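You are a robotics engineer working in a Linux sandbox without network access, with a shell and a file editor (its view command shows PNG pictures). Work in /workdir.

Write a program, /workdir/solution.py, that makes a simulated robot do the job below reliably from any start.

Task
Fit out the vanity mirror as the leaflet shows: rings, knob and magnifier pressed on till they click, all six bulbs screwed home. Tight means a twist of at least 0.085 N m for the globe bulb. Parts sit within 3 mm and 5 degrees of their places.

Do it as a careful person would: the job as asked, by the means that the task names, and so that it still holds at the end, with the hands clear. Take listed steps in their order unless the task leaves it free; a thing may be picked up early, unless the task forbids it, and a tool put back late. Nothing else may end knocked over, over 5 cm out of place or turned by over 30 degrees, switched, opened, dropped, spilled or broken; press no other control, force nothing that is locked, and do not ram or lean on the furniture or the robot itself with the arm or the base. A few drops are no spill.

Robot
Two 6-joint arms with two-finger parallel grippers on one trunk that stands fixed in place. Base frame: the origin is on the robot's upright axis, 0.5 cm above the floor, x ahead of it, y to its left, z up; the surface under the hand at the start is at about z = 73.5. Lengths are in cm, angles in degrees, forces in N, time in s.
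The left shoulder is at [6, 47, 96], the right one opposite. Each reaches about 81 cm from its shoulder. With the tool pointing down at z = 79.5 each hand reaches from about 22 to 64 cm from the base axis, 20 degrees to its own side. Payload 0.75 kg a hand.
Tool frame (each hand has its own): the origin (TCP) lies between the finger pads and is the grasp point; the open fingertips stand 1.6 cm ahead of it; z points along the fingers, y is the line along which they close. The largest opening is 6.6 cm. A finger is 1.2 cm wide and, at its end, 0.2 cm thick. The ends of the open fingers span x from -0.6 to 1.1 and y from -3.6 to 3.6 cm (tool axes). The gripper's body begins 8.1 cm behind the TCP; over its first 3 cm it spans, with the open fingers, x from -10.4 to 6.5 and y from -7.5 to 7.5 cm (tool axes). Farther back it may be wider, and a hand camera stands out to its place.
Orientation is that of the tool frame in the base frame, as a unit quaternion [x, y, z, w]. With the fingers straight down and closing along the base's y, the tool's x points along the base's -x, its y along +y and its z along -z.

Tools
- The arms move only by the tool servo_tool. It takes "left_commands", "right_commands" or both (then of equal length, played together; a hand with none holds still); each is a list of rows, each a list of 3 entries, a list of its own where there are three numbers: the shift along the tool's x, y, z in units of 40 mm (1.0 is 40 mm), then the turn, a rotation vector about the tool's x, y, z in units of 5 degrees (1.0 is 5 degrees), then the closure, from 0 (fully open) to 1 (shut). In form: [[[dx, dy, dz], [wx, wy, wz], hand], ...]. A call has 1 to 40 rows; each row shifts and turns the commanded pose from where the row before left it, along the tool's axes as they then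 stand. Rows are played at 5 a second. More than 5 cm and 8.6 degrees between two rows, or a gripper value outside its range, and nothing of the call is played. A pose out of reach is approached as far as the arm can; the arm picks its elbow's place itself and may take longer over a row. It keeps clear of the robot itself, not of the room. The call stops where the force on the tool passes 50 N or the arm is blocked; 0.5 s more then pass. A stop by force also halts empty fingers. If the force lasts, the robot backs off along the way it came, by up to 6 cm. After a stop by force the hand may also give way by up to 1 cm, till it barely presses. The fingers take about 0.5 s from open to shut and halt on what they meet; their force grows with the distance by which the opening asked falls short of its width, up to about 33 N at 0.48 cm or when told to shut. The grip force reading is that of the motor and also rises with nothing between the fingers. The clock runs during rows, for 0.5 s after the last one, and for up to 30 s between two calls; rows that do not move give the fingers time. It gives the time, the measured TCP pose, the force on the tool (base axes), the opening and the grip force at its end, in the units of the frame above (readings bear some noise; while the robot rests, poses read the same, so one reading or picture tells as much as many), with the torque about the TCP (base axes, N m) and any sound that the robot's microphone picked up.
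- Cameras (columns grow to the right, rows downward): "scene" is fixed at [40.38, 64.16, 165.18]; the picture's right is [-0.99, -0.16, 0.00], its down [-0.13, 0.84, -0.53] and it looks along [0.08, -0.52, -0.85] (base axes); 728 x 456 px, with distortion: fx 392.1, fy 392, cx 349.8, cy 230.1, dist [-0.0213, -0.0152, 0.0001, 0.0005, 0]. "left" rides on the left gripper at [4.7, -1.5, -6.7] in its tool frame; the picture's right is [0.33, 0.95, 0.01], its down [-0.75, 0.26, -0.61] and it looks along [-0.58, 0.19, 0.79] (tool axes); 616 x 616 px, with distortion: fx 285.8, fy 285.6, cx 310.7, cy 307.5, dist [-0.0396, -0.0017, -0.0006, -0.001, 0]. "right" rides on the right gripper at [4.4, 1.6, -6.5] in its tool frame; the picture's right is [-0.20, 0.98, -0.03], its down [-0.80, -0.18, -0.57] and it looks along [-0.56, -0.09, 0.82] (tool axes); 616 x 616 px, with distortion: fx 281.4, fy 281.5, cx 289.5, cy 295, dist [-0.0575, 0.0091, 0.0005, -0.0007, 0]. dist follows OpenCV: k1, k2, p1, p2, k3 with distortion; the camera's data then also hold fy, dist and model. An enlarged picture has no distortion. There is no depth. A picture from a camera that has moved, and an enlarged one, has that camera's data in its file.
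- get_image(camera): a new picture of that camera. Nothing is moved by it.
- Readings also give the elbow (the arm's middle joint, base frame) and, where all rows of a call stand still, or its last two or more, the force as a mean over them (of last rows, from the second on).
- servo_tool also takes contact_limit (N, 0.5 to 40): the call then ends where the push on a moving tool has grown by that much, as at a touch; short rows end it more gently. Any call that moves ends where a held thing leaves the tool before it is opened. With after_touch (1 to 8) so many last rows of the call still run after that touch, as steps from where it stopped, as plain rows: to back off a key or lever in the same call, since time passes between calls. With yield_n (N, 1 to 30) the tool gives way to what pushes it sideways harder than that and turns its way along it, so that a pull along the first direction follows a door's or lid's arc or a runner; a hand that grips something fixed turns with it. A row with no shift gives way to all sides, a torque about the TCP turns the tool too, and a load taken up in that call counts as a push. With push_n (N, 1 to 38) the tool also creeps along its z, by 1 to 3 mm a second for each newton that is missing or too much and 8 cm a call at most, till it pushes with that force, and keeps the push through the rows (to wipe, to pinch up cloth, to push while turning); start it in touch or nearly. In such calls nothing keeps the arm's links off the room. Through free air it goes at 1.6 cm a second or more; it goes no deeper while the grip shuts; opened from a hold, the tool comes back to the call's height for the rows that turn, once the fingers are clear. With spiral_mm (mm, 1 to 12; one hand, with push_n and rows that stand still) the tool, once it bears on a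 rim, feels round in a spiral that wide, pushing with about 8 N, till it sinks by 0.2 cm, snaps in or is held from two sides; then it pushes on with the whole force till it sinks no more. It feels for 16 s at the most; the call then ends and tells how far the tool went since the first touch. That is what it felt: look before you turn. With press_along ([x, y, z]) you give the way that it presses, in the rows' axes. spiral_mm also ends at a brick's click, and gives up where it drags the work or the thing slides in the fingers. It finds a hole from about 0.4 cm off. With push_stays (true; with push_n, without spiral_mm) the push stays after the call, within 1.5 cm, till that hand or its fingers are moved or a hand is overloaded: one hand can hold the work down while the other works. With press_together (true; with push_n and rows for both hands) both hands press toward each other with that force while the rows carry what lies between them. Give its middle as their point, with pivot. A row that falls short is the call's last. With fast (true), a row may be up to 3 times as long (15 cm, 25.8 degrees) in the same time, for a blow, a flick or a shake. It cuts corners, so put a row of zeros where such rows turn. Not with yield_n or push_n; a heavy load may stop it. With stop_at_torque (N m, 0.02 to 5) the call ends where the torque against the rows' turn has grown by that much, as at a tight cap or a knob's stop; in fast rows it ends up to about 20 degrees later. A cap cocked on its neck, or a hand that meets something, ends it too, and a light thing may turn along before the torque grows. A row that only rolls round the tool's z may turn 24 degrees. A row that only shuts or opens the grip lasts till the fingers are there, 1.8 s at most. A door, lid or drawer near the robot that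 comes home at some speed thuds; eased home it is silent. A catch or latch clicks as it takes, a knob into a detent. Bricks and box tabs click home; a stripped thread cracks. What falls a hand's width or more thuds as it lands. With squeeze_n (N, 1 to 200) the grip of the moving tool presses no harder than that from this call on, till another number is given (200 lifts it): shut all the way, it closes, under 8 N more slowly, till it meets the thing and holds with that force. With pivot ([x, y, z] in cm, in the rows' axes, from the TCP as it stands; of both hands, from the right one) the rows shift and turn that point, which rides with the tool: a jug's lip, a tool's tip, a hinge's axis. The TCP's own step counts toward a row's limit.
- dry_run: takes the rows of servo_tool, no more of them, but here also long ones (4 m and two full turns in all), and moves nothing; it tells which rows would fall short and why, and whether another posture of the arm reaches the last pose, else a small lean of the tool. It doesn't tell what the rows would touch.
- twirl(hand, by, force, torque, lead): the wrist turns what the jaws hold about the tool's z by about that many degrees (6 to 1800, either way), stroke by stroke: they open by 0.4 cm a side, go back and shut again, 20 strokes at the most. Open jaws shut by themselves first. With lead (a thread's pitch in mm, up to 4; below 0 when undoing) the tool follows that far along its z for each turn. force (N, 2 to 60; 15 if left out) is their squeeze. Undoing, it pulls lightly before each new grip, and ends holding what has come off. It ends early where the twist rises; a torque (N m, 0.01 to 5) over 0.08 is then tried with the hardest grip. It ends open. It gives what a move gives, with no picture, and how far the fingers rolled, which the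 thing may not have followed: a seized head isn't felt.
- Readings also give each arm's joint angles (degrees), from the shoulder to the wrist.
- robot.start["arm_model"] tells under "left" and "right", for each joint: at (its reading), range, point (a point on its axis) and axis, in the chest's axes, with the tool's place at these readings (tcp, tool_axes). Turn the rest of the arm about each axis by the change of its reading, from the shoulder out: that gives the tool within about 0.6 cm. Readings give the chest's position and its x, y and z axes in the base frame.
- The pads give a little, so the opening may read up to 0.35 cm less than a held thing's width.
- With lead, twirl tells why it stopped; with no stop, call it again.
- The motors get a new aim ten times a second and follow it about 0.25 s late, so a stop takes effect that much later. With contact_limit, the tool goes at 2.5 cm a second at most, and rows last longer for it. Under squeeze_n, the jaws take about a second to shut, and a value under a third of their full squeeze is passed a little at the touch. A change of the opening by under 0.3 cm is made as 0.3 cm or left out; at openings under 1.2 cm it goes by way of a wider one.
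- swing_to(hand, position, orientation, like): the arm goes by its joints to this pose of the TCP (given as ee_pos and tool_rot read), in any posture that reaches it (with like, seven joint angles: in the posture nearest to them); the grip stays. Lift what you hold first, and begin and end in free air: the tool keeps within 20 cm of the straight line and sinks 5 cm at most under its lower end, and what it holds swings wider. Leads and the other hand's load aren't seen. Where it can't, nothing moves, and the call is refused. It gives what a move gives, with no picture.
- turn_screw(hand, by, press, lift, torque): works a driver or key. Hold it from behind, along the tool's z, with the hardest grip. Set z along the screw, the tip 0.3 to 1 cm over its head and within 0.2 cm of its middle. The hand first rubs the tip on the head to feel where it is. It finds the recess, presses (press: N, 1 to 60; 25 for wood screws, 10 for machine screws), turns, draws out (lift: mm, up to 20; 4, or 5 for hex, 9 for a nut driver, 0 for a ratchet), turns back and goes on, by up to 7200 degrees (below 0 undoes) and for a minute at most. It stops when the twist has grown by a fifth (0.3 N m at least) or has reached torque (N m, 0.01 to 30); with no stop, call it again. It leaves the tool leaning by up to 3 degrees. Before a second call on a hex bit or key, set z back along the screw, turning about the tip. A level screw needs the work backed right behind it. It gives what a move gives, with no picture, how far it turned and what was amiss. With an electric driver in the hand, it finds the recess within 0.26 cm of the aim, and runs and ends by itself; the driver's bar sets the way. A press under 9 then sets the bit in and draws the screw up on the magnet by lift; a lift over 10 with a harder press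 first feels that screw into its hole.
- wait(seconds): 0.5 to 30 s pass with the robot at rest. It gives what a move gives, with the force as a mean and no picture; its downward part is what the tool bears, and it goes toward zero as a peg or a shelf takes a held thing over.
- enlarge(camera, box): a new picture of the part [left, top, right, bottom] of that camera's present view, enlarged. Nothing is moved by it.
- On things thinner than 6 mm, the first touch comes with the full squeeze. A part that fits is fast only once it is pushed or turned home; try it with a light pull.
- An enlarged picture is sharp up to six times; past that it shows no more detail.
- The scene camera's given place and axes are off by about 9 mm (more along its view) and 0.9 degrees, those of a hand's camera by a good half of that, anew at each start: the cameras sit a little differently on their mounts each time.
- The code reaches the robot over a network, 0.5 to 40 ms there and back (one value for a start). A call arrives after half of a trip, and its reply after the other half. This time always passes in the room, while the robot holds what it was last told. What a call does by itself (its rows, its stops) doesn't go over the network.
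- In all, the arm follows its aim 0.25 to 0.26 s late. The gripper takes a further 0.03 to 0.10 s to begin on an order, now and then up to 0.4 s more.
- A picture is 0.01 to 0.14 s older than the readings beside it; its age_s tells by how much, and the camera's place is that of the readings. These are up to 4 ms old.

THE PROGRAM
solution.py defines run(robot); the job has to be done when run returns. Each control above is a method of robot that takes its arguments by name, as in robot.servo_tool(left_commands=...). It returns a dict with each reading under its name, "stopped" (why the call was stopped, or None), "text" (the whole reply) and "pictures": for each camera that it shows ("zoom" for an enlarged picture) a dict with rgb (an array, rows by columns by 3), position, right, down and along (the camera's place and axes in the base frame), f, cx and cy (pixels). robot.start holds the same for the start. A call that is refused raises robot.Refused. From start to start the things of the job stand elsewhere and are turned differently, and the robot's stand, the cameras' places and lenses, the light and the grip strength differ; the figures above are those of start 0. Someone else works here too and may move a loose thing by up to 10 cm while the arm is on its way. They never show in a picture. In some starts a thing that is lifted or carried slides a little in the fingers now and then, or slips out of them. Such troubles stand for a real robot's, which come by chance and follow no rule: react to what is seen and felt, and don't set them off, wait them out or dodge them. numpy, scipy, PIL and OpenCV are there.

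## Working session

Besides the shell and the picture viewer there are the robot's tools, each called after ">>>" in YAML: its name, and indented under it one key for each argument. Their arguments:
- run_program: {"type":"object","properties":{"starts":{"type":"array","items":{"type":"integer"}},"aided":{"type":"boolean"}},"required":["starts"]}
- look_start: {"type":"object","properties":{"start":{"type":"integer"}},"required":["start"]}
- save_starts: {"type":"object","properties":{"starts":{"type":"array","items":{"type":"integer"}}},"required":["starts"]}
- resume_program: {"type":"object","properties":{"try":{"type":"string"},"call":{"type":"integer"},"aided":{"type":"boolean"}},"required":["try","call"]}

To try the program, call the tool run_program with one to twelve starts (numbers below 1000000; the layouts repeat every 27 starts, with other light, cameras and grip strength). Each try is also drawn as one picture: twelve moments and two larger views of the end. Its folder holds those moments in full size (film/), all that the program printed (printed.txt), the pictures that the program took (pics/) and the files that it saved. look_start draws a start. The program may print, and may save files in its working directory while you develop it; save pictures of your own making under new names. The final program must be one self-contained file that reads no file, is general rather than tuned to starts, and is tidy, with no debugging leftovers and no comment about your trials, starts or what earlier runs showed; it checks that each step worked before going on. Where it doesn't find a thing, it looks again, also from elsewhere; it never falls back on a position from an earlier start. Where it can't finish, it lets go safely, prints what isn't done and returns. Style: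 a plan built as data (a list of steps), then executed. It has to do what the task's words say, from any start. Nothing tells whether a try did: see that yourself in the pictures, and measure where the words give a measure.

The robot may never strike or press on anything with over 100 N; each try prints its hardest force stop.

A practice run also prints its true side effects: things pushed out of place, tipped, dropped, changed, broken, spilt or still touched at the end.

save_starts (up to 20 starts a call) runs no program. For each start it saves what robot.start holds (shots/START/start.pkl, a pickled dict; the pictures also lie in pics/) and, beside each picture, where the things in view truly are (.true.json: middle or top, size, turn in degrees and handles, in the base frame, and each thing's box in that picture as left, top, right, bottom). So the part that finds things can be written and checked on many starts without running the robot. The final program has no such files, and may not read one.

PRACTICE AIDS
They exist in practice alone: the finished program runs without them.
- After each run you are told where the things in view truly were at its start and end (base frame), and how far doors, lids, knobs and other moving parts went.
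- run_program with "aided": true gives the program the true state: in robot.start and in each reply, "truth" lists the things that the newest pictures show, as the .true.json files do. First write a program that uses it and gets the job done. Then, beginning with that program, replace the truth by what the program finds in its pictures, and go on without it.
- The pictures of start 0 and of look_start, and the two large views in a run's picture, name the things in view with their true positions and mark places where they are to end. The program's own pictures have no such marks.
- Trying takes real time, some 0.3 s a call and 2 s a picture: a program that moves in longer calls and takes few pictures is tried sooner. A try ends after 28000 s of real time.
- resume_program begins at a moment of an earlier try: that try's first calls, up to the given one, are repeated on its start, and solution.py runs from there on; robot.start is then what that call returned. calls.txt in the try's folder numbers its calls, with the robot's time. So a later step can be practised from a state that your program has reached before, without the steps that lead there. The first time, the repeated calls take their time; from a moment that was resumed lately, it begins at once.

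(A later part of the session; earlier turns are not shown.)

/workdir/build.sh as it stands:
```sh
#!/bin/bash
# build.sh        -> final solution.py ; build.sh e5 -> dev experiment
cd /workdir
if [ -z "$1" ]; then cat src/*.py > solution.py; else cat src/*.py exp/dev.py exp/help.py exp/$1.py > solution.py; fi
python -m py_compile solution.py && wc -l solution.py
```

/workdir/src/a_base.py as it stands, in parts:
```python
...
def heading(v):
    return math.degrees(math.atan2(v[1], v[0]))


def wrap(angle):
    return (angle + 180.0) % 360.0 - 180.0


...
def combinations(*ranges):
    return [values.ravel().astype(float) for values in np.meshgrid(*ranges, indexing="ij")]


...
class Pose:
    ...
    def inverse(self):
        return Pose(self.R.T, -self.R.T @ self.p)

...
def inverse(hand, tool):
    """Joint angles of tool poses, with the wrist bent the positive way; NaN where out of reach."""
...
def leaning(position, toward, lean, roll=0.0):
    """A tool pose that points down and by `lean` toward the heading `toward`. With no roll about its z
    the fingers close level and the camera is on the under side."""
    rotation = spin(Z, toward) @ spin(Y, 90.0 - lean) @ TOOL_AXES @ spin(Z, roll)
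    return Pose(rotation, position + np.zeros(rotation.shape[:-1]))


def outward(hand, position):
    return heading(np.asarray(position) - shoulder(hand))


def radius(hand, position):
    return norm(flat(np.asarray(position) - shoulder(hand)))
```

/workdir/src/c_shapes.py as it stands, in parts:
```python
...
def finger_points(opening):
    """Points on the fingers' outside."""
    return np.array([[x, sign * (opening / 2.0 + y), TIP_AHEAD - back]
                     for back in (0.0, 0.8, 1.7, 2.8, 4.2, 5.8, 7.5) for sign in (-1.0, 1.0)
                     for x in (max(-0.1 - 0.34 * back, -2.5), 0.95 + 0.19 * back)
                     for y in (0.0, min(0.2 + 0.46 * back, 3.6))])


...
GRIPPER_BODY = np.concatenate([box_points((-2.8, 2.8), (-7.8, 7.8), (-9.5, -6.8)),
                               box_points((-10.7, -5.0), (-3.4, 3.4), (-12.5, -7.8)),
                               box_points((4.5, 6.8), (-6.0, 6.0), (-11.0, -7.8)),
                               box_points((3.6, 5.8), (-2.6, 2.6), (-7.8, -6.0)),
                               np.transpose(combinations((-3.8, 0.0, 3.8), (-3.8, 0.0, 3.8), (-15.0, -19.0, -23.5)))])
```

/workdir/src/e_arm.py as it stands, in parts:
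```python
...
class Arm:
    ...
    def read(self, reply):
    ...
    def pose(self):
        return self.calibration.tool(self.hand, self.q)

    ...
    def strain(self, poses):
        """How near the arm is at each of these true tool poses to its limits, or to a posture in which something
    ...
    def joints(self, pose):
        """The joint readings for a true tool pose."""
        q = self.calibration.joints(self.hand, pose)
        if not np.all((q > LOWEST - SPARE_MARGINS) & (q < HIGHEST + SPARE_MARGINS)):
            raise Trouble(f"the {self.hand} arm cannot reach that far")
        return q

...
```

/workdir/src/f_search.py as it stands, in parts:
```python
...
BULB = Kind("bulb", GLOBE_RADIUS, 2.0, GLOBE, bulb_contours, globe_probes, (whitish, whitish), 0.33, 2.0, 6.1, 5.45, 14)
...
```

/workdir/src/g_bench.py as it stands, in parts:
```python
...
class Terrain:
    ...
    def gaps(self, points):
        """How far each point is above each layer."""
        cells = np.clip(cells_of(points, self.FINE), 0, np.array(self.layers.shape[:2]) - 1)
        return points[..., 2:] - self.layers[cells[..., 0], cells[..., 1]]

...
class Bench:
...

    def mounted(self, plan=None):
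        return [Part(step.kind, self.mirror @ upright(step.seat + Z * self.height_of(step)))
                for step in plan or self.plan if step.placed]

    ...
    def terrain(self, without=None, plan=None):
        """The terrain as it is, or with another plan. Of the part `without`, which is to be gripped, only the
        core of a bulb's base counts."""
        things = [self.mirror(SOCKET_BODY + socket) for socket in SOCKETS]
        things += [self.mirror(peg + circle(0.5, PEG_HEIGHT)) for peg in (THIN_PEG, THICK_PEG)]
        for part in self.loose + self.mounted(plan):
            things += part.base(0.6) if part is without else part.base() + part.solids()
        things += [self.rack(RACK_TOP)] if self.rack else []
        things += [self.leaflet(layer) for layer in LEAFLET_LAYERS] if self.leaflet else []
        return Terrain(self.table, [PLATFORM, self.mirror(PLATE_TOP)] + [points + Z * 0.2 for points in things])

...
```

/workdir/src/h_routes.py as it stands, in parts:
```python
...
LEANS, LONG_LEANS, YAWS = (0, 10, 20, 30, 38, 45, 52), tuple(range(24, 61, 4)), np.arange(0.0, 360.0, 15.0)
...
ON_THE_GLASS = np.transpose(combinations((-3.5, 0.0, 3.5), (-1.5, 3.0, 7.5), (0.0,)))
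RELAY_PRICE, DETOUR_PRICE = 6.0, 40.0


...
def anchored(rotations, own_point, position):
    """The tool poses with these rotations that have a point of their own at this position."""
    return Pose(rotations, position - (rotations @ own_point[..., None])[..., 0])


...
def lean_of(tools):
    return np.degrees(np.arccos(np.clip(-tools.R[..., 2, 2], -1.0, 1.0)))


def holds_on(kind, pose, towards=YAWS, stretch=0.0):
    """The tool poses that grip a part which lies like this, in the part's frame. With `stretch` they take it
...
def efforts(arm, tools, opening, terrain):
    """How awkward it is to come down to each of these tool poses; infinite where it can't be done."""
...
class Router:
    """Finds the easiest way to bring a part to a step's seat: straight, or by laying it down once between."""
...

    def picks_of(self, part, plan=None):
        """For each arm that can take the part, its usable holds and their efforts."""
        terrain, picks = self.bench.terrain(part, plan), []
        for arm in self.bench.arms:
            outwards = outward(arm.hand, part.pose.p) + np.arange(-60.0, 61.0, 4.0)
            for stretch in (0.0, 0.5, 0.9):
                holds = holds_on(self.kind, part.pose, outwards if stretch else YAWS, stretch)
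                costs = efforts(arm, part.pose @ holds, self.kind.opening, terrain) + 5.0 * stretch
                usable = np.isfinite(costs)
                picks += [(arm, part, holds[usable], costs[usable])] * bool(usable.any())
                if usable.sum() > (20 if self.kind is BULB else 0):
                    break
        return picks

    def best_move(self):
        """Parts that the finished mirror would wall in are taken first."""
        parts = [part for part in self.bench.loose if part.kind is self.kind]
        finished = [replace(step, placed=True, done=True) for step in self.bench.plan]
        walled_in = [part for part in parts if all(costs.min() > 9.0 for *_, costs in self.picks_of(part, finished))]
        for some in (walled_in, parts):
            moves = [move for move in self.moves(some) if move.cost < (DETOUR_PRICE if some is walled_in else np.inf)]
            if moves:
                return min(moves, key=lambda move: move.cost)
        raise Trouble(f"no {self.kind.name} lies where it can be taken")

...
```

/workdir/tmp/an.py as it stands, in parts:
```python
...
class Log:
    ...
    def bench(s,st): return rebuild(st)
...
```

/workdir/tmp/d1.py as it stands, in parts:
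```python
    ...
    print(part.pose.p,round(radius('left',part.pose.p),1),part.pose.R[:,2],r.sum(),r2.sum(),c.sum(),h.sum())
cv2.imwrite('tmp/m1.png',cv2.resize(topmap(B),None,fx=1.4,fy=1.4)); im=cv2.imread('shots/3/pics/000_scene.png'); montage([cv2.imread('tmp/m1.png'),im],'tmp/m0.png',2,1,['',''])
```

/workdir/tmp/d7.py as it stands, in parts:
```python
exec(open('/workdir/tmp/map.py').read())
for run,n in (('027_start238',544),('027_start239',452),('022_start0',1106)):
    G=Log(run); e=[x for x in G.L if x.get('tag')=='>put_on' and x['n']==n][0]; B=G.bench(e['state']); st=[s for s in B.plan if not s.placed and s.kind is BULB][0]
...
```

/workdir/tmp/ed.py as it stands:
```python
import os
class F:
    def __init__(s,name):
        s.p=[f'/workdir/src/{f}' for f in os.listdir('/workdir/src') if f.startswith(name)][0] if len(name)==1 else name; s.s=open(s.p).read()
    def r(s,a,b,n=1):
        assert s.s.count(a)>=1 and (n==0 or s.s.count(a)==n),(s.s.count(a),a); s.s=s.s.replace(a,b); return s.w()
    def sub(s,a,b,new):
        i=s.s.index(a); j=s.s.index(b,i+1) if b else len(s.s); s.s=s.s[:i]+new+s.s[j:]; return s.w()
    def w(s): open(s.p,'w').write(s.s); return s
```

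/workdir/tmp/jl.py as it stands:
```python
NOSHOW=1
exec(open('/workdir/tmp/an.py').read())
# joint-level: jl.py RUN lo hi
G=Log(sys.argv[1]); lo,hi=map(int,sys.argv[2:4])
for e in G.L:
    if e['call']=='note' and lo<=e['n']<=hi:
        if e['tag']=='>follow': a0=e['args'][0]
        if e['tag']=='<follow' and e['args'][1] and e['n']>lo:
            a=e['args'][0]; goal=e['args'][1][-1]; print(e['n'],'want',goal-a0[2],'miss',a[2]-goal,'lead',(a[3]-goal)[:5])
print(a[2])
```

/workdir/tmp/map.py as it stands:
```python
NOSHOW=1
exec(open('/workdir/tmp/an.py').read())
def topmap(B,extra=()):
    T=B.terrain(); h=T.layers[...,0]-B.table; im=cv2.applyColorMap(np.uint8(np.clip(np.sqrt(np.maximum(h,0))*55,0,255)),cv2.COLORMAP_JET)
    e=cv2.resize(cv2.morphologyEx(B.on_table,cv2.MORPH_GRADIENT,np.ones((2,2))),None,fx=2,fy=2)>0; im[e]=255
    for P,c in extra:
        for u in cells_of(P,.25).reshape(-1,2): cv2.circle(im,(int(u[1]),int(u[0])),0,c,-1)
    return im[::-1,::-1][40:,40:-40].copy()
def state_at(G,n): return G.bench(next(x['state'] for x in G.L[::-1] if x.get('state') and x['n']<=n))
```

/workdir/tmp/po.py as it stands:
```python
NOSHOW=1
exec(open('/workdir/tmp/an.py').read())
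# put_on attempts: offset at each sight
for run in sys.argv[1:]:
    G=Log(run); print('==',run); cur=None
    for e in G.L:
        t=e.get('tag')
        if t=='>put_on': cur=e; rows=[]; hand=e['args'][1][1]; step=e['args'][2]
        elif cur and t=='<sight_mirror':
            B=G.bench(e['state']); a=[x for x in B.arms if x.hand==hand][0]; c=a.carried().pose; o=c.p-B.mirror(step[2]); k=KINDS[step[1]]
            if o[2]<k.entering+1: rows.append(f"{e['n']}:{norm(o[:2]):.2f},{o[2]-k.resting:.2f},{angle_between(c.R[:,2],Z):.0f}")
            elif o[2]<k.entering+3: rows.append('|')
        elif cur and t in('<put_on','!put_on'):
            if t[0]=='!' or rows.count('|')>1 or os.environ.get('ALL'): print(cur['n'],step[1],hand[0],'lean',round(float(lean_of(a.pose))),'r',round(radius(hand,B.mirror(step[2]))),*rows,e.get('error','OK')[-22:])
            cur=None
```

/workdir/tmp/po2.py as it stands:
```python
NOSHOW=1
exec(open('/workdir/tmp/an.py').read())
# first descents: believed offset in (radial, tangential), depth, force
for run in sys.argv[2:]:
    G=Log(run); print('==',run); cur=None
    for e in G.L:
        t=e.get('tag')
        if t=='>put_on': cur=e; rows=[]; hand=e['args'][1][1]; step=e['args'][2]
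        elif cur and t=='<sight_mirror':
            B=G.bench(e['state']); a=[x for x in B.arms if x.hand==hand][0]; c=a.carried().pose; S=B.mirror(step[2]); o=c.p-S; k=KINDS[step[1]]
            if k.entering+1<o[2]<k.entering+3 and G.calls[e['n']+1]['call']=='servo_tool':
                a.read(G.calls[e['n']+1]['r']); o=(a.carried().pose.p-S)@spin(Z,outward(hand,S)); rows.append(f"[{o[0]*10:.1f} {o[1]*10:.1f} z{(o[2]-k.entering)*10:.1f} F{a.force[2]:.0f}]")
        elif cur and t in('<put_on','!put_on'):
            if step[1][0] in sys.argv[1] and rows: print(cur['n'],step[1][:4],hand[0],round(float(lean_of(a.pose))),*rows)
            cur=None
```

```bash
cd /workdir && cat > tmp/d4.py <<'E'
exec(open('/workdir/tmp/map.py').read())
G=Log('027_start238'); B=state_at(G,445); p=[p for p in B.loose if p.pose.p[1]<0][0]; arm=B.arms[1]
for plan in (B.plan,[replace(s,placed=False) for s in B.plan]):
  T=B.terrain(p,plan); o=outward(arm.hand,p.pose.p); print(p.pose.p,radius(arm.hand,p.pose.p),wrap(heading(-p.pose.R[:,2])-o),B.table)
  t,l,r=combinations(o+np.arange(-60,61,4),LONG_LEANS,range(0,360,10))
  tools=anchored(leaning(p.pose.p,t,l,r).R,np.array([.35,0,1.2]),p.pose.p); H=p.pose.inverse()@tools; by=np.abs(H.R[:,2,1])
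  ok=np.isfinite(arm.strain(tools))&(by<.86)
  fg=T.gaps(tools[ok](finger_points(BULB.opening)))[...,0]; bg=T.gaps(tools[ok](GRIPPER_BODY))[...,0]
  for k in np.argsort(-np.minimum(fg.min(1),bg.min(1)-.25))[:6]: print(round(t[ok][k]-o),l[ok][k],r[ok][k],-H.R[ok][k,2],round(fg[k].min(),2),finger_points(BULB.opening)[fg[k].argmin()],round(bg[k].min(),2),GRIPPER_BODY[bg[k].argmin()])
k=np.argmax(np.minimum(fg.min(1),bg.min(1)-.25))
im=topmap(B,[(tools[ok][k](finger_points(BULB.opening)),(255,255,255)),(tools[ok][k](GRIPPER_BODY),(0,0,0))]); cv2.imwrite('tmp/m0.png',cv2.resize(im[50:250,160:380],None,fx=3,fy=3,interpolation=0))
E
rm -f tmp/m0.png; python tmp/d4.py
```

```text
[64.05 -4.28 75.61] 72.07455562728202 -112.34911812137284 73.71803728774881
12 40.0 350.0 [ 0.69 -0.7  -0.2 ] -0.06 [ 2.05  5.46 -4.2 ] 0.37 [ 6.8  1.2 -7.8]
4 40.0 350.0 [ 0.61 -0.78 -0.12] -0.39 [ 1.1  -2.59  0.8 ] 0.37 [ 6.8  1.2 -7.8]
0 40.0 350.0 [ 0.57 -0.82 -0.08] -0.39 [ 1.1  -2.59  0.8 ] 0.64 [ 6.8 -1.2 -7.8]
8 40.0 350.0 [ 0.65 -0.74 -0.16] -0.39 [ 1.1  -2.59  0.8 ] 0.37 [ 6.8  1.2 -7.8]
-4 40.0 340.0 [ 0.66 -0.75 -0.04] -0.4 [ 2.05  5.46 -4.2 ] 0.42 [ 6.8  1.2 -7.8]
-8 40.0 340.0 [ 0.62 -0.78  0.  ] -0.4 [ 2.05  5.46 -4.2 ] 0.94 [ 5.8  2.6 -6. ]
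[64.05 -4.28 75.61] 72.07455562728202 -112.34911812137284 73.71803728774881
16 44.0 350.0 [ 0.71 -0.65 -0.27] 0.5 [ 1.75  4.72 -2.6 ] 0.43 [ 5.8  2.6 -6. ]
12 40.0 350.0 [ 0.69 -0.7  -0.2 ] -0.06 [ 2.05  5.46 -4.2 ] 1.07 [ 5.8  2.6 -6. ]
-4 40.0 340.0 [ 0.66 -0.75 -0.04] -0.09 [ 1.1  -2.59  0.8 ] 0.94 [ 5.8  2.6 -6. ]
-8 40.0 340.0 [ 0.62 -0.78  0.  ] -0.09 [ 1.1  -2.59  0.8 ] 0.94 [ 5.8  2.6 -6. ]
4 40.0 330.0 [ 0.84 -0.53 -0.12] -0.09 [ 1.75  4.72 -2.6 ] 0.67 [ 6.8  6.  -7.8]
8 44.0 340.0 [ 0.76 -0.62 -0.19] -0.2 [ 2.38  6.19 -5.9 ] 0.13 [ 6.8  6.  -7.8]
```

View /workdir/tmp/m0.png

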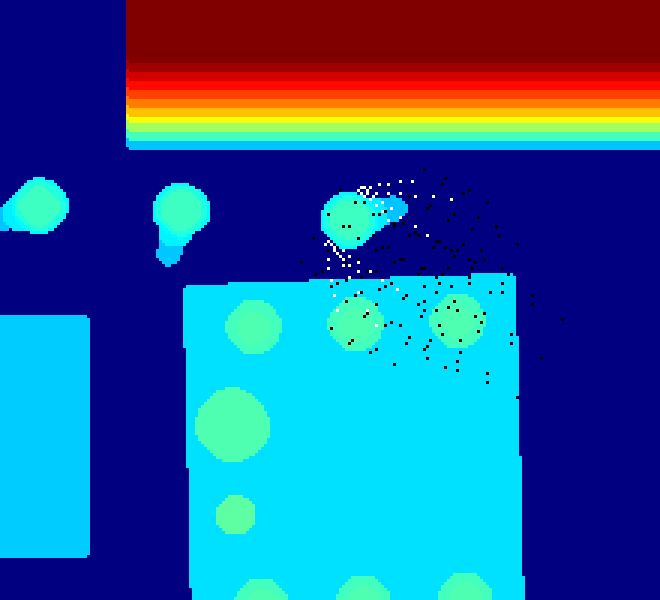

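```bash
cd /workdir && cat > tmp/e1.py <<'E'
exec(open('/workdir/tmp/ed.py').read())
F('g').r("plan=None):\n        \"\"\"The terrain","plan=None, headroom=0.2):\n        \"\"\"The terrain").r("points + Z * 0.2 for","points + Z * headroom for")
h=F('h')
h.sub('    def picks_of','    def best_move','''    def picks_of(self, part, plan=None):
        """For each arm that can take the part, usable holds and their efforts. Where there are few, bolder
        ones are added."""
        picks = []
        for arm in self.bench.arms:
            outwards = outward(arm.hand, part.pose.p) + np.arange(-60.0, 61.0, 4.0)
            for stretch, headroom, price in BOLDNESS * (radius(arm.hand, part.pose.p) < FARTHEST_REACH):
                holds = holds_on(self.kind, part.pose, outwards if stretch else YAWS, stretch)
                costs = price + efforts(arm, part.pose @ holds, self.kind.opening, self.bench.terrain(part, plan, headroom))
                usable = np.isfinite(costs)
                picks += [(arm, part, holds[usable], costs[usable])] * bool(usable.any())
                if usable.sum() > (20 if self.kind is BULB else 0):
                    break
        return picks

''')
h.r("RELAY_PRICE, DETOUR_PRICE = 6.0, 40.0\n",'''RELAY_PRICE, DETOUR_PRICE, FARTHEST_REACH = 6.0, 40.0, 76.0
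# How much nearer to the fingertips a part is taken, how much room is kept over other things, and the price.
BOLDNESS = [(0.0, 0.2, 0.0), (0.5, 0.2, 2.5), (0.9, 0.2, 4.5), (0.7, -0.1, 7.0), (0.9, -0.4, 9.0)]
''')
E
python tmp/e1.py; python tmp/p1.py 22 3 138 | cut -c70-; cat > tmp/d3.py <<'E'
exec(open('/workdir/tmp/map.py').read())
G=Log(sys.argv[1]); B=state_at(G,int(sys.argv[2])); st=[s for s in B.plan if not s.placed][0]; r=Router(B,st)
m=r.best_move(); p=m.part; print(m.cost,m.arm.hand)
for a,_,H,c in r.picks_of(p):
    h=H[c.argmin()]; print(p.pose.p,len(c),c.min(),h.inverse().p,-h.R[2],a.joints(p.pose@h),lean_of(p.pose@h))
E
python tmp/d3.py 027_start238 445
```

```text
/10:1 Rr30/30:4 Bl10g:10>r38/40:4 Bl38/42:5 Bl30/50:7 Bl20t:10>l38/40:4 Bl38g:15>r38/40:4 B!!no bulb lies
15/15:2 Bl44g:31>r30/49:4 Bl52g:34>r30/53:6 Bl30/51:6 Bl30/50:6 Bl10t:11>l38/40:3 Bl36t:16>l38/40:3
Rr15/15:2 Bl52g:32>r30/53:5 Bl44g:32>r30/49:4 Bl20/52:5 Bl38/44:5 Bl0t:15>l38/40:4 Bl28t:16>l38/40:3
28.423987103552584 right
[64.05 -4.28 75.61] 3 18.001806736405445 [ 0.35 -0.    1.2 ] [ 0.62 -0.78  0.  ] [ 38.55  69.23  38.76 -12.29  33.09  -3.04] 40.00000000000001
```

```bash
cd /workdir && cat > tmp/e1.py <<'E'
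exec(open('/workdir/tmp/ed.py').read())
F('h').r("(holds.R[:, 2, 2] < 0.0)","(holds.R[:, 2, 2] < 0.3)")
E
python tmp/e1.py; python tmp/p1.py 22 | cut -c70-; python tmp/d3.py 027_start238 445; python tmp/d3.py 027_start238 400
```

```text
/10:1 Rr30/30:4 Br40t:29>r38/40:3 Bl38/42:5 Bl30/50:7 Bl10t:10>l38/40:4 Bl20g:11>r38/40:4 Bl38t:14>l38/40:4
27.57570240059345 right
[64.05 -4.28 75.61] 1 17.115917599644035 [ 0.35 -0.    1.  ] [ 0.65 -0.74 -0.16] [ 34.88  69.89  37.69  11.01  33.53 -27.71] 40.00000000000001
[64.05 -4.28 75.61] 8 17.216325731416955 [ 0.35 -0.    1.2 ] [ 0.57 -0.82 -0.08] [ 36.69  68.6   40.05  -0.6   31.48 -10.45] 40.00000000000001
23.22623505958932 right
[64.01 -4.24 75.64] 1 12.777073390134126 [ 0.35 -0.    1.2 ] [ 0.61 -0.78 -0.12] [ 35.82  68.66  39.83   5.47  31.89 -19.38] 40.00000000000001
[64.01 -4.24 75.64] 2 16.17539895949406 [ 0.35 -0.    1.  ] [ 0.61 -0.78 -0.12] [ 35.83  69.34  38.74   5.39  32.3  -19.28] 40.00000000000001
[64.01 -4.24 75.64] 15 16.97537479211028 [ 0.35 -0.    1.2 ] [ 0.54 -0.81 -0.23] [ 33.71  67.33  44.58  22.9   27.18 -32.52] 44.00000000000001
```

```bash
cd /workdir && ./build.sh empty; rm -rf runs/02[0-4]*/pics runs/01*/pics
```

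```text
2020 solution.py
```

>>> run_program:
  starts: [265,244,221,223,225,226,227,228,229,230,231,232]
  aided: true

```text
start 265: the program ran to its end; ended at 1799 s after 988 calls; force stops 0; side effects: none; picture: runs/028_start265/film.png
truly, at the start (base frame, cm): vanity mirror middle [43.3, -4.1, 75.7], turned -179.0 degrees; trim ring middle [48.5, -21.4, 74.3], turned 25.0 degrees; trim ring middle [35.5, -44.3, 74.3], turned -169.0 degrees; trim ring middle [66.1, -16.2, 74.3], turned -170.0 degrees; trim ring middle [58.5, -39.7, 74.3], turned 5.0 degrees; trim ring middle [43.6, -31.4, 74.3], turned -151.0 degrees; trim ring middle [32.1, -32.3, 74.3], turned 69.0 degrees; globe bulb middle [64.1, 34.0, 75.2], turned 40.0 degrees; globe bulb middle [64.2, 23.1, 75.1], turned 24.0 degrees; globe bulb middle [50.2, 36.3, 75.2], turned -62.0 degrees; globe bulb middle [36.9, 35.6, 75.2], turned 130.0 degrees; globe bulb middle [64.1, -5.3, 75.1], turned -162.0 degrees; globe bulb middle [63.7, 10.1, 75.2], turned 73.0 degrees; dimmer knob middle [39.5, -24.8, 74.5], turned 47.0 degrees; magnifying mirror middle [54.9, -29.5, 74.4], turned -165.0 degrees; bulb rack middle [46.0, 24.2, 74.7], turned -89.0 degrees
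truly, at the end (base frame, cm): vanity mirror middle [42.5, -5.1, 75.7], turned 178.0 degrees; trim ring middle [30.6, -13.7, 76.9], turned 6.0 degrees; trim ring middle [54.1, -5.9, 76.9], turned 68.0 degrees; trim ring middle [31.1, 3.3, 76.9], turned -83.0 degrees; trim ring middle [53.8, -14.4, 76.9], turned -41.0 degrees; trim ring middle [54.3, 2.6, 76.9], turned 86.0 degrees; trim ring middle [30.9, -5.2, 76.9], turned -115.0 degrees; globe bulb middle [54.3, 2.6, 79.5], turned 4.0 degrees; globe bulb middle [30.9, -5.2, 79.5], turned 30.0 degrees; globe bulb middle [30.6, -13.7, 79.5], turned -29.0 degrees; globe bulb middle [54.1, -5.9, 79.5], turned 30.0 degrees; globe bulb middle [53.8, -14.4, 79.5], turned -167.0 degrees; globe bulb middle [31.1, 3.3, 79.5], turned -17.0 degrees; dimmer knob middle [38.8, 5.1, 77.1], turned -75.0 degrees; magnifying mirror middle [46.3, 4.8, 77.0], turned 147.0 degrees; bulb rack middle [46.0, 24.2, 74.7], turned -89.0 degrees
Setback: the ring is no longer where it was
Setback: the fingers missed the bulb
The mirror is fitted out.
calls 988 pics 183 t 1799 cpu 56

start 244: the program ran to its end; ended at 2426 s after 1252 calls; force stops 0; side effects: none; picture: runs/028_start244/film.png
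truly, at the start (base frame, cm): 
truly, at the end (base frame, cm): vanity mirror middle [50.7, 1.8, 76.7], turned 80.0 degrees; trim ring middle [60.5, 11.9, 77.9], turned 105.0 degrees; trim ring middle [52.1, 13.3, 77.9], turned -75.0 degrees; trim ring middle [39.8, -8.1, 77.9], turned 163.0 degrees; trim ring middle [48.2, -9.5, 77.9], turned -132.0 degrees; trim ring middle [56.6, -11.0, 78.0], turned -136.0 degrees; trim ring middle [43.7, 14.8, 77.9], turned 157.0 degrees; globe bulb middle [39.8, -8.1, 80.5], turned 77.0 degrees; globe bulb middle [37.4, 41.9, 76.2], turned -99.0 degrees; globe bulb middle [43.7, 14.8, 80.5], turned -31.0 degrees; globe bulb middle [60.5, 11.9, 80.5], turned 15.0 degrees; globe bulb middle [52.1, 13.3, 80.5], turned -44.0 degrees; globe bulb middle [48.2, -9.5, 80.5], turned -148.0 degrees; dimmer knob middle [61.2, 4.1, 78.1], turned 43.0 degrees; magnifying mirror middle [59.9, -3.3, 78.0], turned 12.0 degrees; bulb rack middle [46.6, 31.2, 75.7], turned 89.0 degrees
Setback: the ring does not go on
Setback: there is no room to lay the ring down
Setback: the ring does not go on
Setback: the ring does not go on
Setback: there is no room to lay the ring down
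Setback: the ring sits badly in the fingers
Setback: the ring does not go on
Setback: the ring does not go on
Setback: there is no room to lay the ring down
Setback: no ring lies where it can be taken
Not done: ring, bulb.
calls 1252 pics 259 t 2426 cpu 80

start 221: the program ran to its end; ended at 1609 s after 888 calls; force stops 0; side effects: none; picture: runs/028_start221/film.png
truly, at the start (base frame, cm): vanity mirror middle [43.3, 13.4, 77.0], turned 5.0 degrees; trim ring middle [56.1, -9.0, 75.5], turned 125.0 degrees; trim ring middle [49.4, -20.0, 75.5], turned -72.0 degrees; trim ring middle [43.6, -22.4, 75.5], turned 108.0 degrees; trim ring middle [39.5, -15.8, 75.5], turned -101.0 degrees; trim ring middle [56.8, -17.2, 75.5], turned 20.0 degrees; trim ring middle [62.6, -28.1, 75.5], turned 81.0 degrees; globe bulb middle [27.6, 36.8, 76.4], turned -155.0 degrees; globe bulb middle [29.1, 53.6, 76.5], turned 123.0 degrees; globe bulb middle [67.0, 38.3, 76.5], turned -127.0 degrees; globe bulb middle [37.3, 31.0, 76.4], turned -102.0 degrees; globe bulb middle [44.7, 53.6, 76.5], turned -49.0 degrees; globe bulb middle [64.9, 32.9, 76.5], turned 173.0 degrees; dimmer knob middle [46.6, -28.6, 75.7], turned -113.0 degrees; magnifying mirror middle [40.8, -4.6, 75.6], turned -50.0 degrees; bulb rack middle [42.6, 39.6, 75.9], turned -89.0 degrees
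truly, at the end (base frame, cm): vanity mirror middle [42.9, 13.8, 77.0], turned 4.0 degrees; trim ring middle [31.2, 13.4, 78.1], turned 161.0 degrees; trim ring middle [53.8, 23.6, 78.1], turned -71.0 degrees; trim ring middle [54.4, 15.1, 78.1], turned 95.0 degrees; trim ring middle [55.0, 6.6, 78.1], turned 34.0 degrees; trim ring middle [31.9, 5.0, 78.1], turned 141.0 degrees; trim ring middle [30.6, 21.9, 78.1], turned 149.0 degrees; globe bulb middle [30.6, 21.9, 80.8], turned -14.0 degrees; globe bulb middle [55.0, 6.6, 80.8], turned 119.0 degrees; globe bulb middle [31.9, 5.0, 80.8], turned 104.0 degrees; globe bulb middle [54.4, 15.1, 80.8], turned -14.0 degrees; globe bulb middle [31.2, 13.4, 80.8], turned -45.0 degrees; globe bulb middle [53.8, 23.6, 80.8], turned -17.0 degrees; dimmer knob middle [47.6, 4.1, 78.4], turned 52.0 degrees; magnifying mirror middle [40.1, 3.5, 78.2], turned 97.0 degrees; bulb rack middle [42.5, 39.5, 75.9], turned -89.0 degrees
The mirror is fitted out.
calls 888 pics 151 t 1609 cpu 46

start 223: the program ran to its end; ended at 1803 s after 991 calls; force stops 0; side effects: none; picture: runs/028_start223/film.png
truly, at the start (base frame, cm): 
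truly, at the end (base frame, cm): 
Setback: the ring is no longer where it was
Setback: the fingers missed the ring
The mirror is fitted out.
calls 991 pics 184 t 1803 cpu 59

start 225: the program ran to its end; ended at 1586 s after 894 calls; force stops 0; side effects: none; picture: runs/028_start225/film.png
truly, at the start (base frame, cm): vanity mirror middle [48.5, 0.6, 76.5], turned -92.0 degrees; trim ring middle [64.6, -32.5, 75.1], turned -48.0 degrees; trim ring middle [55.4, -24.6, 75.1], turned 141.0 degrees; trim ring middle [52.4, -34.2, 75.1], turned -6.0 degrees; trim ring middle [31.0, -26.4, 75.1], turned -128.0 degrees; trim ring middle [34.9, -43.5, 75.1], turned -174.0 degrees; trim ring middle [38.5, -26.8, 75.1], turned -127.0 degrees; globe bulb middle [60.3, 24.0, 75.9], turned -17.0 degrees; globe bulb middle [55.2, 41.2, 76.0], turned 96.0 degrees; globe bulb middle [42.4, 39.8, 76.0], turned -154.0 degrees; globe bulb middle [29.0, 33.7, 76.0], turned -24.0 degrees; globe bulb middle [29.2, 24.0, 76.0], turned -3.0 degrees; globe bulb middle [60.7, 32.9, 76.0], turned 174.0 degrees; dimmer knob middle [29.1, 6.0, 75.3], turned 154.0 degrees; magnifying mirror middle [43.7, -33.8, 75.2], turned -130.0 degrees; bulb rack middle [43.4, 28.9, 75.5], turned -86.0 degrees
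truly, at the end (base frame, cm): vanity mirror middle [47.6, 0.8, 76.5], turned -91.0 degrees; trim ring middle [56.9, 12.1, 77.7], turned 10.0 degrees; trim ring middle [47.9, -10.9, 77.7], turned 151.0 degrees; trim ring middle [39.9, 12.5, 77.7], turned 158.0 degrees; trim ring middle [39.4, -10.7, 77.7], turned -40.0 degrees; trim ring middle [56.4, -11.0, 77.7], turned -7.0 degrees; trim ring middle [48.4, 12.3, 77.7], turned 130.0 degrees; globe bulb middle [56.9, 12.1, 80.3], turned -13.0 degrees; globe bulb middle [39.4, -10.7, 80.3], turned 77.0 degrees; globe bulb middle [47.9, -10.9, 80.3], turned 47.0 degrees; globe bulb middle [48.4, 12.3, 80.3], turned 18.0 degrees; globe bulb middle [39.9, 12.5, 80.3], turned -13.0 degrees; globe bulb middle [56.4, -11.0, 80.3], turned -178.0 degrees; dimmer knob middle [37.5, -3.0, 77.9], turned -23.0 degrees; magnifying mirror middle [37.7, 4.5, 77.8], turned 50.0 degrees; bulb rack middle [43.4, 28.9, 75.5], turned -86.0 degrees
Setback: the knob is no longer where it was
Setback: no ring lies where it can be taken
The mirror is fitted out.
calls 894 pics 172 t 1586 cpu 57

start 226: the program ran to its end; ended at 1799 s after 1009 calls; force stops 0; side effects: none; picture: runs/028_start226/film.png
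truly, at the start (base frame, cm): vanity mirror middle [43.6, 0.3, 76.3], turned -95.0 degrees; trim ring middle [60.9, -3.8, 74.9], turned 77.0 degrees; trim ring middle [27.9, -36.2, 74.9], turned -95.0 degrees; trim ring middle [48.4, -19.9, 74.9], turned 91.0 degrees; trim ring middle [41.7, -37.6, 74.9], turned -46.0 degrees; trim ring middle [52.0, -40.7, 74.9], turned -128.0 degrees; trim ring middle [56.2, -22.6, 74.9], turned -112.0 degrees; globe bulb middle [39.3, 41.8, 75.7], turned 27.0 degrees; globe bulb middle [55.8, 43.7, 75.8], turned -29.0 degrees; globe bulb middle [70.8, 30.4, 75.8], turned 164.0 degrees; globe bulb middle [35.0, 21.8, 75.7], turned 158.0 degrees; globe bulb middle [67.7, 15.0, 75.8], turned 0.0 degrees; globe bulb middle [53.3, 18.1, 75.7], turned 90.0 degrees; dimmer knob middle [27.9, -28.8, 75.1], turned -3.0 degrees; magnifying mirror middle [32.0, -19.6, 75.0], turned 165.0 degrees; bulb rack middle [50.9, 28.9, 75.3], turned -90.0 degrees
truly, at the end (base frame, cm): vanity mirror middle [41.7, 1.4, 76.3], turned -92.0 degrees; trim ring middle [50.3, -10.5, 77.5], turned -165.0 degrees; trim ring middle [34.1, 13.2, 77.5], turned 166.0 degrees; trim ring middle [51.0, 12.7, 77.5], turned 144.0 degrees; trim ring middle [42.5, 13.0, 77.5], turned -152.0 degrees; trim ring middle [41.8, -10.2, 77.5], turned -94.0 degrees; trim ring middle [33.4, -10.0, 77.5], turned 154.0 degrees; globe bulb middle [41.8, -10.2, 80.1], turned 0.0 degrees; globe bulb middle [33.4, -10.0, 80.1], turned 60.0 degrees; globe bulb middle [42.5, 13.0, 80.1], turned 15.0 degrees; globe bulb middle [51.0, 12.7, 80.1], turned -16.0 degrees; globe bulb middle [34.1, 13.2, 80.1], turned -15.0 degrees; globe bulb middle [50.3, -10.5, 80.1], turned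 -153.0 degrees; magnifying mirror middle [31.8, 5.2, 77.6], turned -148.0 degrees; bulb rack middle [50.9, 28.9, 75.3], turned -90.0 degrees
Setback: the magnifier is no longer where it was
Setback: the ring does not go on
The mirror is fitted out.
calls 1009 pics 194 t 1799 cpu 65

start 227: the program ran to its end; ended at 1996 s after 1168 calls; force stops 0; side effects: none; picture: runs/028_start227/film.png
truly, at the start (base frame, cm): 
truly, at the end (base frame, cm): vanity mirror middle [46.2, -6.3, 75.8], turned -101.0 degrees; trim ring middle [48.9, 5.0, 77.0], turned -151.0 degrees; trim ring middle [44.4, -17.8, 77.0], turned 99.0 degrees; trim ring middle [40.5, 6.6, 77.0], turned 4.0 degrees; trim ring middle [57.2, 3.4, 77.0], turned -159.0 degrees; trim ring middle [52.8, -19.4, 77.0], turned 98.0 degrees; trim ring middle [36.1, -16.1, 77.0], turned 125.0 degrees; globe bulb middle [36.1, -16.1, 79.6], turned -1.0 degrees; globe bulb middle [52.8, -19.4, 79.6], turned -166.0 degrees; globe bulb middle [50.0, 11.1, 76.7], turned -59.0 degrees; globe bulb middle [57.2, 3.4, 79.6], turned 15.0 degrees; globe bulb middle [44.4, -17.8, 79.6], turned 43.0 degrees; globe bulb middle [40.5, 6.6, 79.6], turned -16.0 degrees; dimmer knob middle [35.6, -8.3, 77.2], turned -97.0 degrees; magnifying mirror middle [37.0, -0.9, 77.1], turned 43.0 degrees; bulb rack middle [51.1, 18.2, 74.8], turned -96.0 degrees
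Setback: the bulb does not go on
Setback: the fingers missed the bulb
Setback: the bulb is not in its socket
Setback: the bulb is not in its socket
Setback: the bulb is not in its socket
Setback: the bulb is not in its socket
Setback: the bulb is not in its socket
Not done: bulb.
calls 1168 pics 272 t 1996 cpu 74

start 228: the program ran to its end; ended at 1778 s after 967 calls; force stops 0; side effects: none; picture: runs/028_start228/film.png
truly, at the start (base frame, cm): vanity mirror middle [43.3, -9.2, 76.7], turned -80.0 degrees; trim ring middle [35.1, -40.6, 75.3], turned 120.0 degrees; trim ring middle [50.5, -35.4, 75.3], turned -115.0 degrees; trim ring middle [40.3, -35.7, 75.3], turned 3.0 degrees; trim ring middle [59.4, -28.1, 75.3], turned 178.0 degrees; trim ring middle [69.0, -41.4, 75.3], turned 169.0 degrees; trim ring middle [56.9, -37.1, 75.3], turned 14.0 degrees; globe bulb middle [28.2, 11.5, 76.2], turned -177.0 degrees; globe bulb middle [45.4, 11.3, 76.2], turned 70.0 degrees; globe bulb middle [30.2, 33.0, 76.1], turned 15.0 degrees; globe bulb middle [60.5, 27.3, 76.2], turned 109.0 degrees; globe bulb middle [25.5, 19.2, 76.2], turned 157.0 degrees; globe bulb middle [59.4, 13.3, 76.1], turned -91.0 degrees; dimmer knob middle [34.0, -31.1, 75.5], turned 101.0 degrees; magnifying mirror middle [58.9, -50.1, 75.4], turned -15.0 degrees; bulb rack middle [39.3, 18.9, 75.7], turned -84.0 degrees
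truly, at the end (base frame, cm): vanity mirror middle [42.1, -10.1, 76.7], turned -81.0 degrees; trim ring middle [49.2, 2.8, 77.9], turned 1.0 degrees; trim ring middle [44.4, -21.5, 77.9], turned 151.0 degrees; trim ring middle [36.0, -22.8, 77.9], turned -147.0 degrees; trim ring middle [40.8, 1.4, 77.9], turned -106.0 degrees; trim ring middle [32.4, 0.1, 77.9], turned -57.0 degrees; trim ring middle [52.8, -20.1, 77.9], turned 134.0 degrees; globe bulb middle [40.8, 1.4, 80.5], turned 77.0 degrees; globe bulb middle [32.4, 0.1, 80.5], turned 90.0 degrees; globe bulb middle [52.8, -20.1, 80.5], turned -137.0 degrees; globe bulb middle [36.0, -22.8, 80.5], turned -165.0 degrees; globe bulb middle [49.2, 2.8, 80.5], turned 18.0 degrees; globe bulb middle [44.4, -21.5, 80.5], turned -135.0 degrees; dimmer knob middle [32.8, -15.6, 78.1], turned 130.0 degrees; magnifying mirror middle [31.7, -8.2, 78.0], turned 28.0 degrees; bulb rack middle [39.3, 19.0, 75.7], turned -83.0 degrees
Setback: no bulb lies where it can be taken
The mirror is fitted out.
calls 967 pics 172 t 1778 cpu 75

start 229: the program ran to its end; ended at 1677 s after 933 calls; force stops 0; side effects: none; picture: runs/028_start229/film.png
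truly, at the start (base frame, cm): vanity mirror middle [46.0, -2.2, 76.8], turned -95.0 degrees; trim ring middle [34.4, -21.0, 75.4], turned -147.0 degrees; trim ring middle [33.7, -28.8, 75.4], turned 178.0 degrees; trim ring middle [58.8, -24.1, 75.4], turned 128.0 degrees; trim ring middle [62.5, -32.5, 75.4], turned 144.0 degrees; trim ring middle [26.9, -34.3, 75.4], turned -32.0 degrees; trim ring middle [47.5, -41.0, 75.4], turned -110.0 degrees; globe bulb middle [33.5, 26.7, 76.4], turned 22.0 degrees; globe bulb middle [44.0, 50.4, 76.4], turned -40.0 degrees; globe bulb middle [70.6, 26.4, 76.4], turned -169.0 degrees; globe bulb middle [40.9, 40.0, 76.4], turned -123.0 degrees; globe bulb middle [53.0, 18.6, 76.4], turned -124.0 degrees; globe bulb middle [65.8, 17.2, 76.3], turned -9.0 degrees; dimmer knob middle [47.7, -24.6, 75.6], turned 167.0 degrees; magnifying mirror middle [26.9, -24.7, 75.5], turned -14.0 degrees; bulb rack middle [48.7, 28.0, 75.8], turned -97.0 degrees
truly, at the end (base frame, cm): vanity mirror middle [45.2, -2.9, 76.8], turned -96.0 degrees; trim ring middle [44.4, -14.5, 78.0], turned 14.0 degrees; trim ring middle [47.0, 8.6, 78.0], turned 71.0 degrees; trim ring middle [35.9, -13.5, 78.0], turned -9.0 degrees; trim ring middle [55.4, 7.6, 78.0], turned -125.0 degrees; trim ring middle [38.5, 9.6, 78.0], turned -137.0 degrees; trim ring middle [52.8, -15.4, 78.0], turned 172.0 degrees; globe bulb middle [55.4, 7.6, 80.6], turned -21.0 degrees; globe bulb middle [44.4, -14.5, 80.6], turned -63.0 degrees; globe bulb middle [35.9, -13.5, 80.6], turned 82.0 degrees; globe bulb middle [52.8, -15.4, 80.6], turned -167.0 degrees; globe bulb middle [38.5, 9.6, 80.6], turned -31.0 degrees; globe bulb middle [47.0, 8.6, 80.6],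 turned -30.0 degrees; dimmer knob middle [34.8, -5.7, 78.2], turned -104.0 degrees; magnifying mirror middle [35.6, 1.7, 78.1], turned 135.0 degrees; bulb rack middle [48.7, 28.0, 75.8], turned -97.0 degrees
Setback: the ring is no longer where it was
The mirror is fitted out.
calls 933 pics 170 t 1677 cpu 56

start 230: the program ran to its end; ended at 1573 s after 832 calls; force stops 0; side effects: none; picture: runs/028_start230/film.png
truly, at the start (base frame, cm): vanity mirror middle [46.1, 2.0, 76.7], turned -93.0 degrees; trim ring middle [31.8, -27.8, 75.2], turned -63.0 degrees; trim ring middle [50.9, -38.6, 75.2], turned -4.0 degrees; trim ring middle [44.3, -40.1, 75.2], turned 27.0 degrees; trim ring middle [42.0, -21.9, 75.2], turned 15.0 degrees; trim ring middle [64.7, -13.6, 75.2], turned -56.0 degrees; trim ring middle [54.0, -28.2, 75.2], turned 166.0 degrees; globe bulb middle [37.8, 39.1, 76.1], turned -93.0 degrees; globe bulb middle [29.7, 27.7, 76.2], turned -98.0 degrees; globe bulb middle [47.0, 42.0, 76.1], turned -106.0 degrees; globe bulb middle [47.4, 21.9, 76.1], turned -104.0 degrees; globe bulb middle [60.2, 44.7, 76.2], turned -23.0 degrees; globe bulb middle [62.8, 22.4, 76.1], turned -99.0 degrees; dimmer knob middle [54.0, -20.4, 75.5], turned -101.0 degrees; magnifying mirror middle [68.6, -20.8, 75.3], turned -94.0 degrees; bulb rack middle [44.9, 30.8, 75.6], turned -90.0 degrees
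truly, at the end (base frame, cm): vanity mirror middle [46.3, 1.4, 76.7], turned -99.0 degrees; trim ring middle [45.0, -10.1, 77.9], turned 38.0 degrees; trim ring middle [53.4, -11.4, 77.9], turned 172.0 degrees; trim ring middle [57.0, 11.5, 77.9], turned -99.0 degrees; trim ring middle [36.6, -8.8, 77.9], turned 130.0 degrees; trim ring middle [40.2, 14.1, 77.9], turned -63.0 degrees; trim ring middle [48.6, 12.8, 77.9], turned -169.0 degrees; globe bulb middle [48.6, 12.8, 80.5], turned -36.0 degrees; globe bulb middle [57.0, 11.5, 80.5], turned -14.0 degrees; globe bulb middle [45.0, -10.1, 80.5], turned 24.0 degrees; globe bulb middle [40.2, 14.1, 80.5], turned -32.0 degrees; globe bulb middle [53.4, -11.4, 80.5], turned 53.0 degrees; globe bulb middle [36.6, -8.8, 80.5], turned 89.0 degrees; dimmer knob middle [35.8, -1.0, 78.1], turned -34.0 degrees; magnifying mirror middle [37.0, 6.5, 78.0], turned -99.0 degrees; bulb rack middle [44.9, 30.8, 75.6], turned -90.0 degrees
The mirror is fitted out.
calls 832 pics 147 t 1573 cpu 48

start 231: the program ran to its end; ended at 1862 s after 951 calls; force stops 0; side effects: none; picture: runs/028_start231/film.png
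truly, at the start (base frame, cm): vanity mirror middle [47.4, -6.7, 75.4], turned 176.0 degrees; trim ring middle [39.9, -32.4, 74.0], turned -167.0 degrees; trim ring middle [45.8, -28.8, 74.0], turned -120.0 degrees; trim ring middle [62.5, -29.6, 74.0], turned -7.0 degrees; trim ring middle [38.1, -38.0, 74.0], turned -120.0 degrees; trim ring middle [54.0, -27.6, 74.0], turned -108.0 degrees; trim ring middle [54.7, -35.3, 74.0], turned 46.0 degrees; globe bulb middle [39.0, 12.5, 74.9], turned -104.0 degrees; globe bulb middle [51.1, 14.0, 74.9], turned -133.0 degrees; globe bulb middle [29.7, 20.3, 74.8], turned -136.0 degrees; globe bulb middle [39.3, 20.3, 75.4], turned 64.0 degrees; globe bulb middle [44.3, 41.2, 74.8], turned -137.0 degrees; globe bulb middle [66.1, 34.3, 74.8], turned 130.0 degrees; dimmer knob middle [30.2, -29.4, 74.2], turned 162.0 degrees; magnifying mirror middle [46.1, -38.8, 74.1], turned -13.0 degrees; bulb rack middle [47.3, 27.5, 74.4], turned -93.0 degrees
truly, at the end (base frame, cm): vanity mirror middle [46.4, -7.1, 75.4], turned 172.0 degrees; trim ring middle [34.8, -6.0, 76.6], turned 161.0 degrees; trim ring middle [33.7, -14.5, 76.6], turned 146.0 degrees; trim ring middle [57.8, -9.2, 76.6], turned 18.0 degrees; trim ring middle [36.0, 2.4, 76.6], turned -154.0 degrees; trim ring middle [56.7, -17.6, 76.6], turned 73.0 degrees; trim ring middle [59.0, -0.8, 76.6], turned -47.0 degrees; globe bulb middle [59.0, -0.8, 79.2], turned 27.0 degrees; globe bulb middle [33.7, -14.5, 79.2], turned -30.0 degrees; globe bulb middle [57.8, -9.2, 79.2], turned 123.0 degrees; globe bulb middle [36.0, 2.4, 79.2], turned 89.0 degrees; globe bulb middle [56.7, -17.6, 79.2], turned 177.0 degrees; globe bulb middle [34.8, -6.0, 79.2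], turned 104.0 degrees; dimmer knob middle [43.8, 3.3, 76.8], turned 38.0 degrees; magnifying mirror middle [51.2, 2.3, 76.7], turned 178.0 degrees; bulb rack middle [47.3, 27.5, 74.4], turned -94.0 degrees
The mirror is fitted out.
calls 951 pics 149 t 1862 cpu 52

start 232: the program ran to its end; ended at 1713 s after 1007 calls; force stops 0; side effects: none; picture: runs/028_start232/film.png
truly, at the start (base frame, cm): 
truly, at the end (base frame, cm): 
Setback: the magnifier is no longer where it was
Setback: no magnifier lies where it can be taken
Setback: the magnifier is no longer where it was
Setback: the fingers missed the magnifier
Setback: the magnifier is no longer where it was
Setback: the magnifier is no longer where it was
Not done: magnifier.
calls 1007 pics 236 t 1713 cpu 90
```

```bash
cd /workdir; python tmp/po.py runs/028_* | cut -c1-170; python tmp/po2.py r 028_start244 | cut -c1-200
```

```text
== runs/028_start221
== runs/028_start223
667 bulb l lean 49 r 72 | 680:0.25,0.39,1 | 691:0.01,-0.09,1 OK
== runs/028_start225
== runs/028_start226
186 ring r lean 37 r 57 | | 208:0.12,0.13,7 OK
323 ring l lean 11 r 57 | | 347:0.32,2.47,1 | | he ring does not go on
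514 ring r lean 27 r 66 | | 534:0.12,0.02,4 OK
== runs/028_start227
128 ring r lean 7 r 55 | | 147:0.05,0.04,1 OK
495 bulb l lean 46 r 70 | | | | | he bulb does not go on
== runs/028_start228
== runs/028_start229
307 ring l lean 35 r 63 | | | | | 354:0.02,0.01,1 OK
== runs/028_start230
== runs/028_start231
== runs/028_start232
388 ring r lean 10 r 51 | | 407:0.02,-0.08,0 OK
450 ring r lean 13 r 39 | | 468:0.05,0.01,1 OK
== runs/028_start244
139 ring r lean 30 r 66 | | | | | he ring does not go on
200 ring r lean 33 r 65 | | | | | he ring does not go on
310 ring r lean 36 r 64 | | | | | he ring does not go on
371 ring r lean 36 r 64 s badly in the fingers
435 ring r lean 19 r 64 | | | | | he ring does not go on
540 ring r lean 42 r 63 | | | | | he ring does not go on
== runs/028_start265
== 028_start244
139 ring r 31 [1.3 -0.2 z-0.8 F10] [4.6 0.7 z7.9 F9] [1.7 -1.6 z2.7 F6] [1.8 -0.7 z2.3 F7] [1.4 -1.5 z2.3 F10]
200 ring r 35 [0.7 0.2 z-1.0 F6] [1.0 -0.1 z-1.2 F13] [0.4 -1.5 z-0.8 F6] [0.4 -0.0 z-1.7 F5] [2.6 0.5 z-0.1 F8]
310 ring r 38 [0.3 1.4 z-0.4 F5] [0.3 -0.1 z-1.4 F5] [0.4 0.1 z-1.4 F9] [-0.1 -9.2 z0.0 F6] [2.6 2.7 z-0.0 F6]
435 ring r 19 [7.5 -0.4 z10.5 F15] [0.7 -0.8 z-0.7 F4] [1.8 -2.1 z0.1 F7] [0.6 -0.3 z-1.7 F5] [2.6 -2.2 z0.1 F4]
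540 ring r 42 [0.8 0.2 z-1.9 F4] [0.6 0.5 z-1.3 F5] [2.5 -5.5 z0.2 F5] [2.1 -2.2 z0.0 F5] [0.9 -0.2 z-1.8 F5]
601 ring r 22 [0.5 -0.9 z-1.0 F7]
636 ring r 1 [2.3 -0.9 z0.3 F9]
691 ring l 32 [1.7 -0.4 z-0.2 F7]
752 ring l 1 [1.4 0.0 z-0.8 F4]
827 ring r 47 [1.4 0.7 z-0.7 F5]
```

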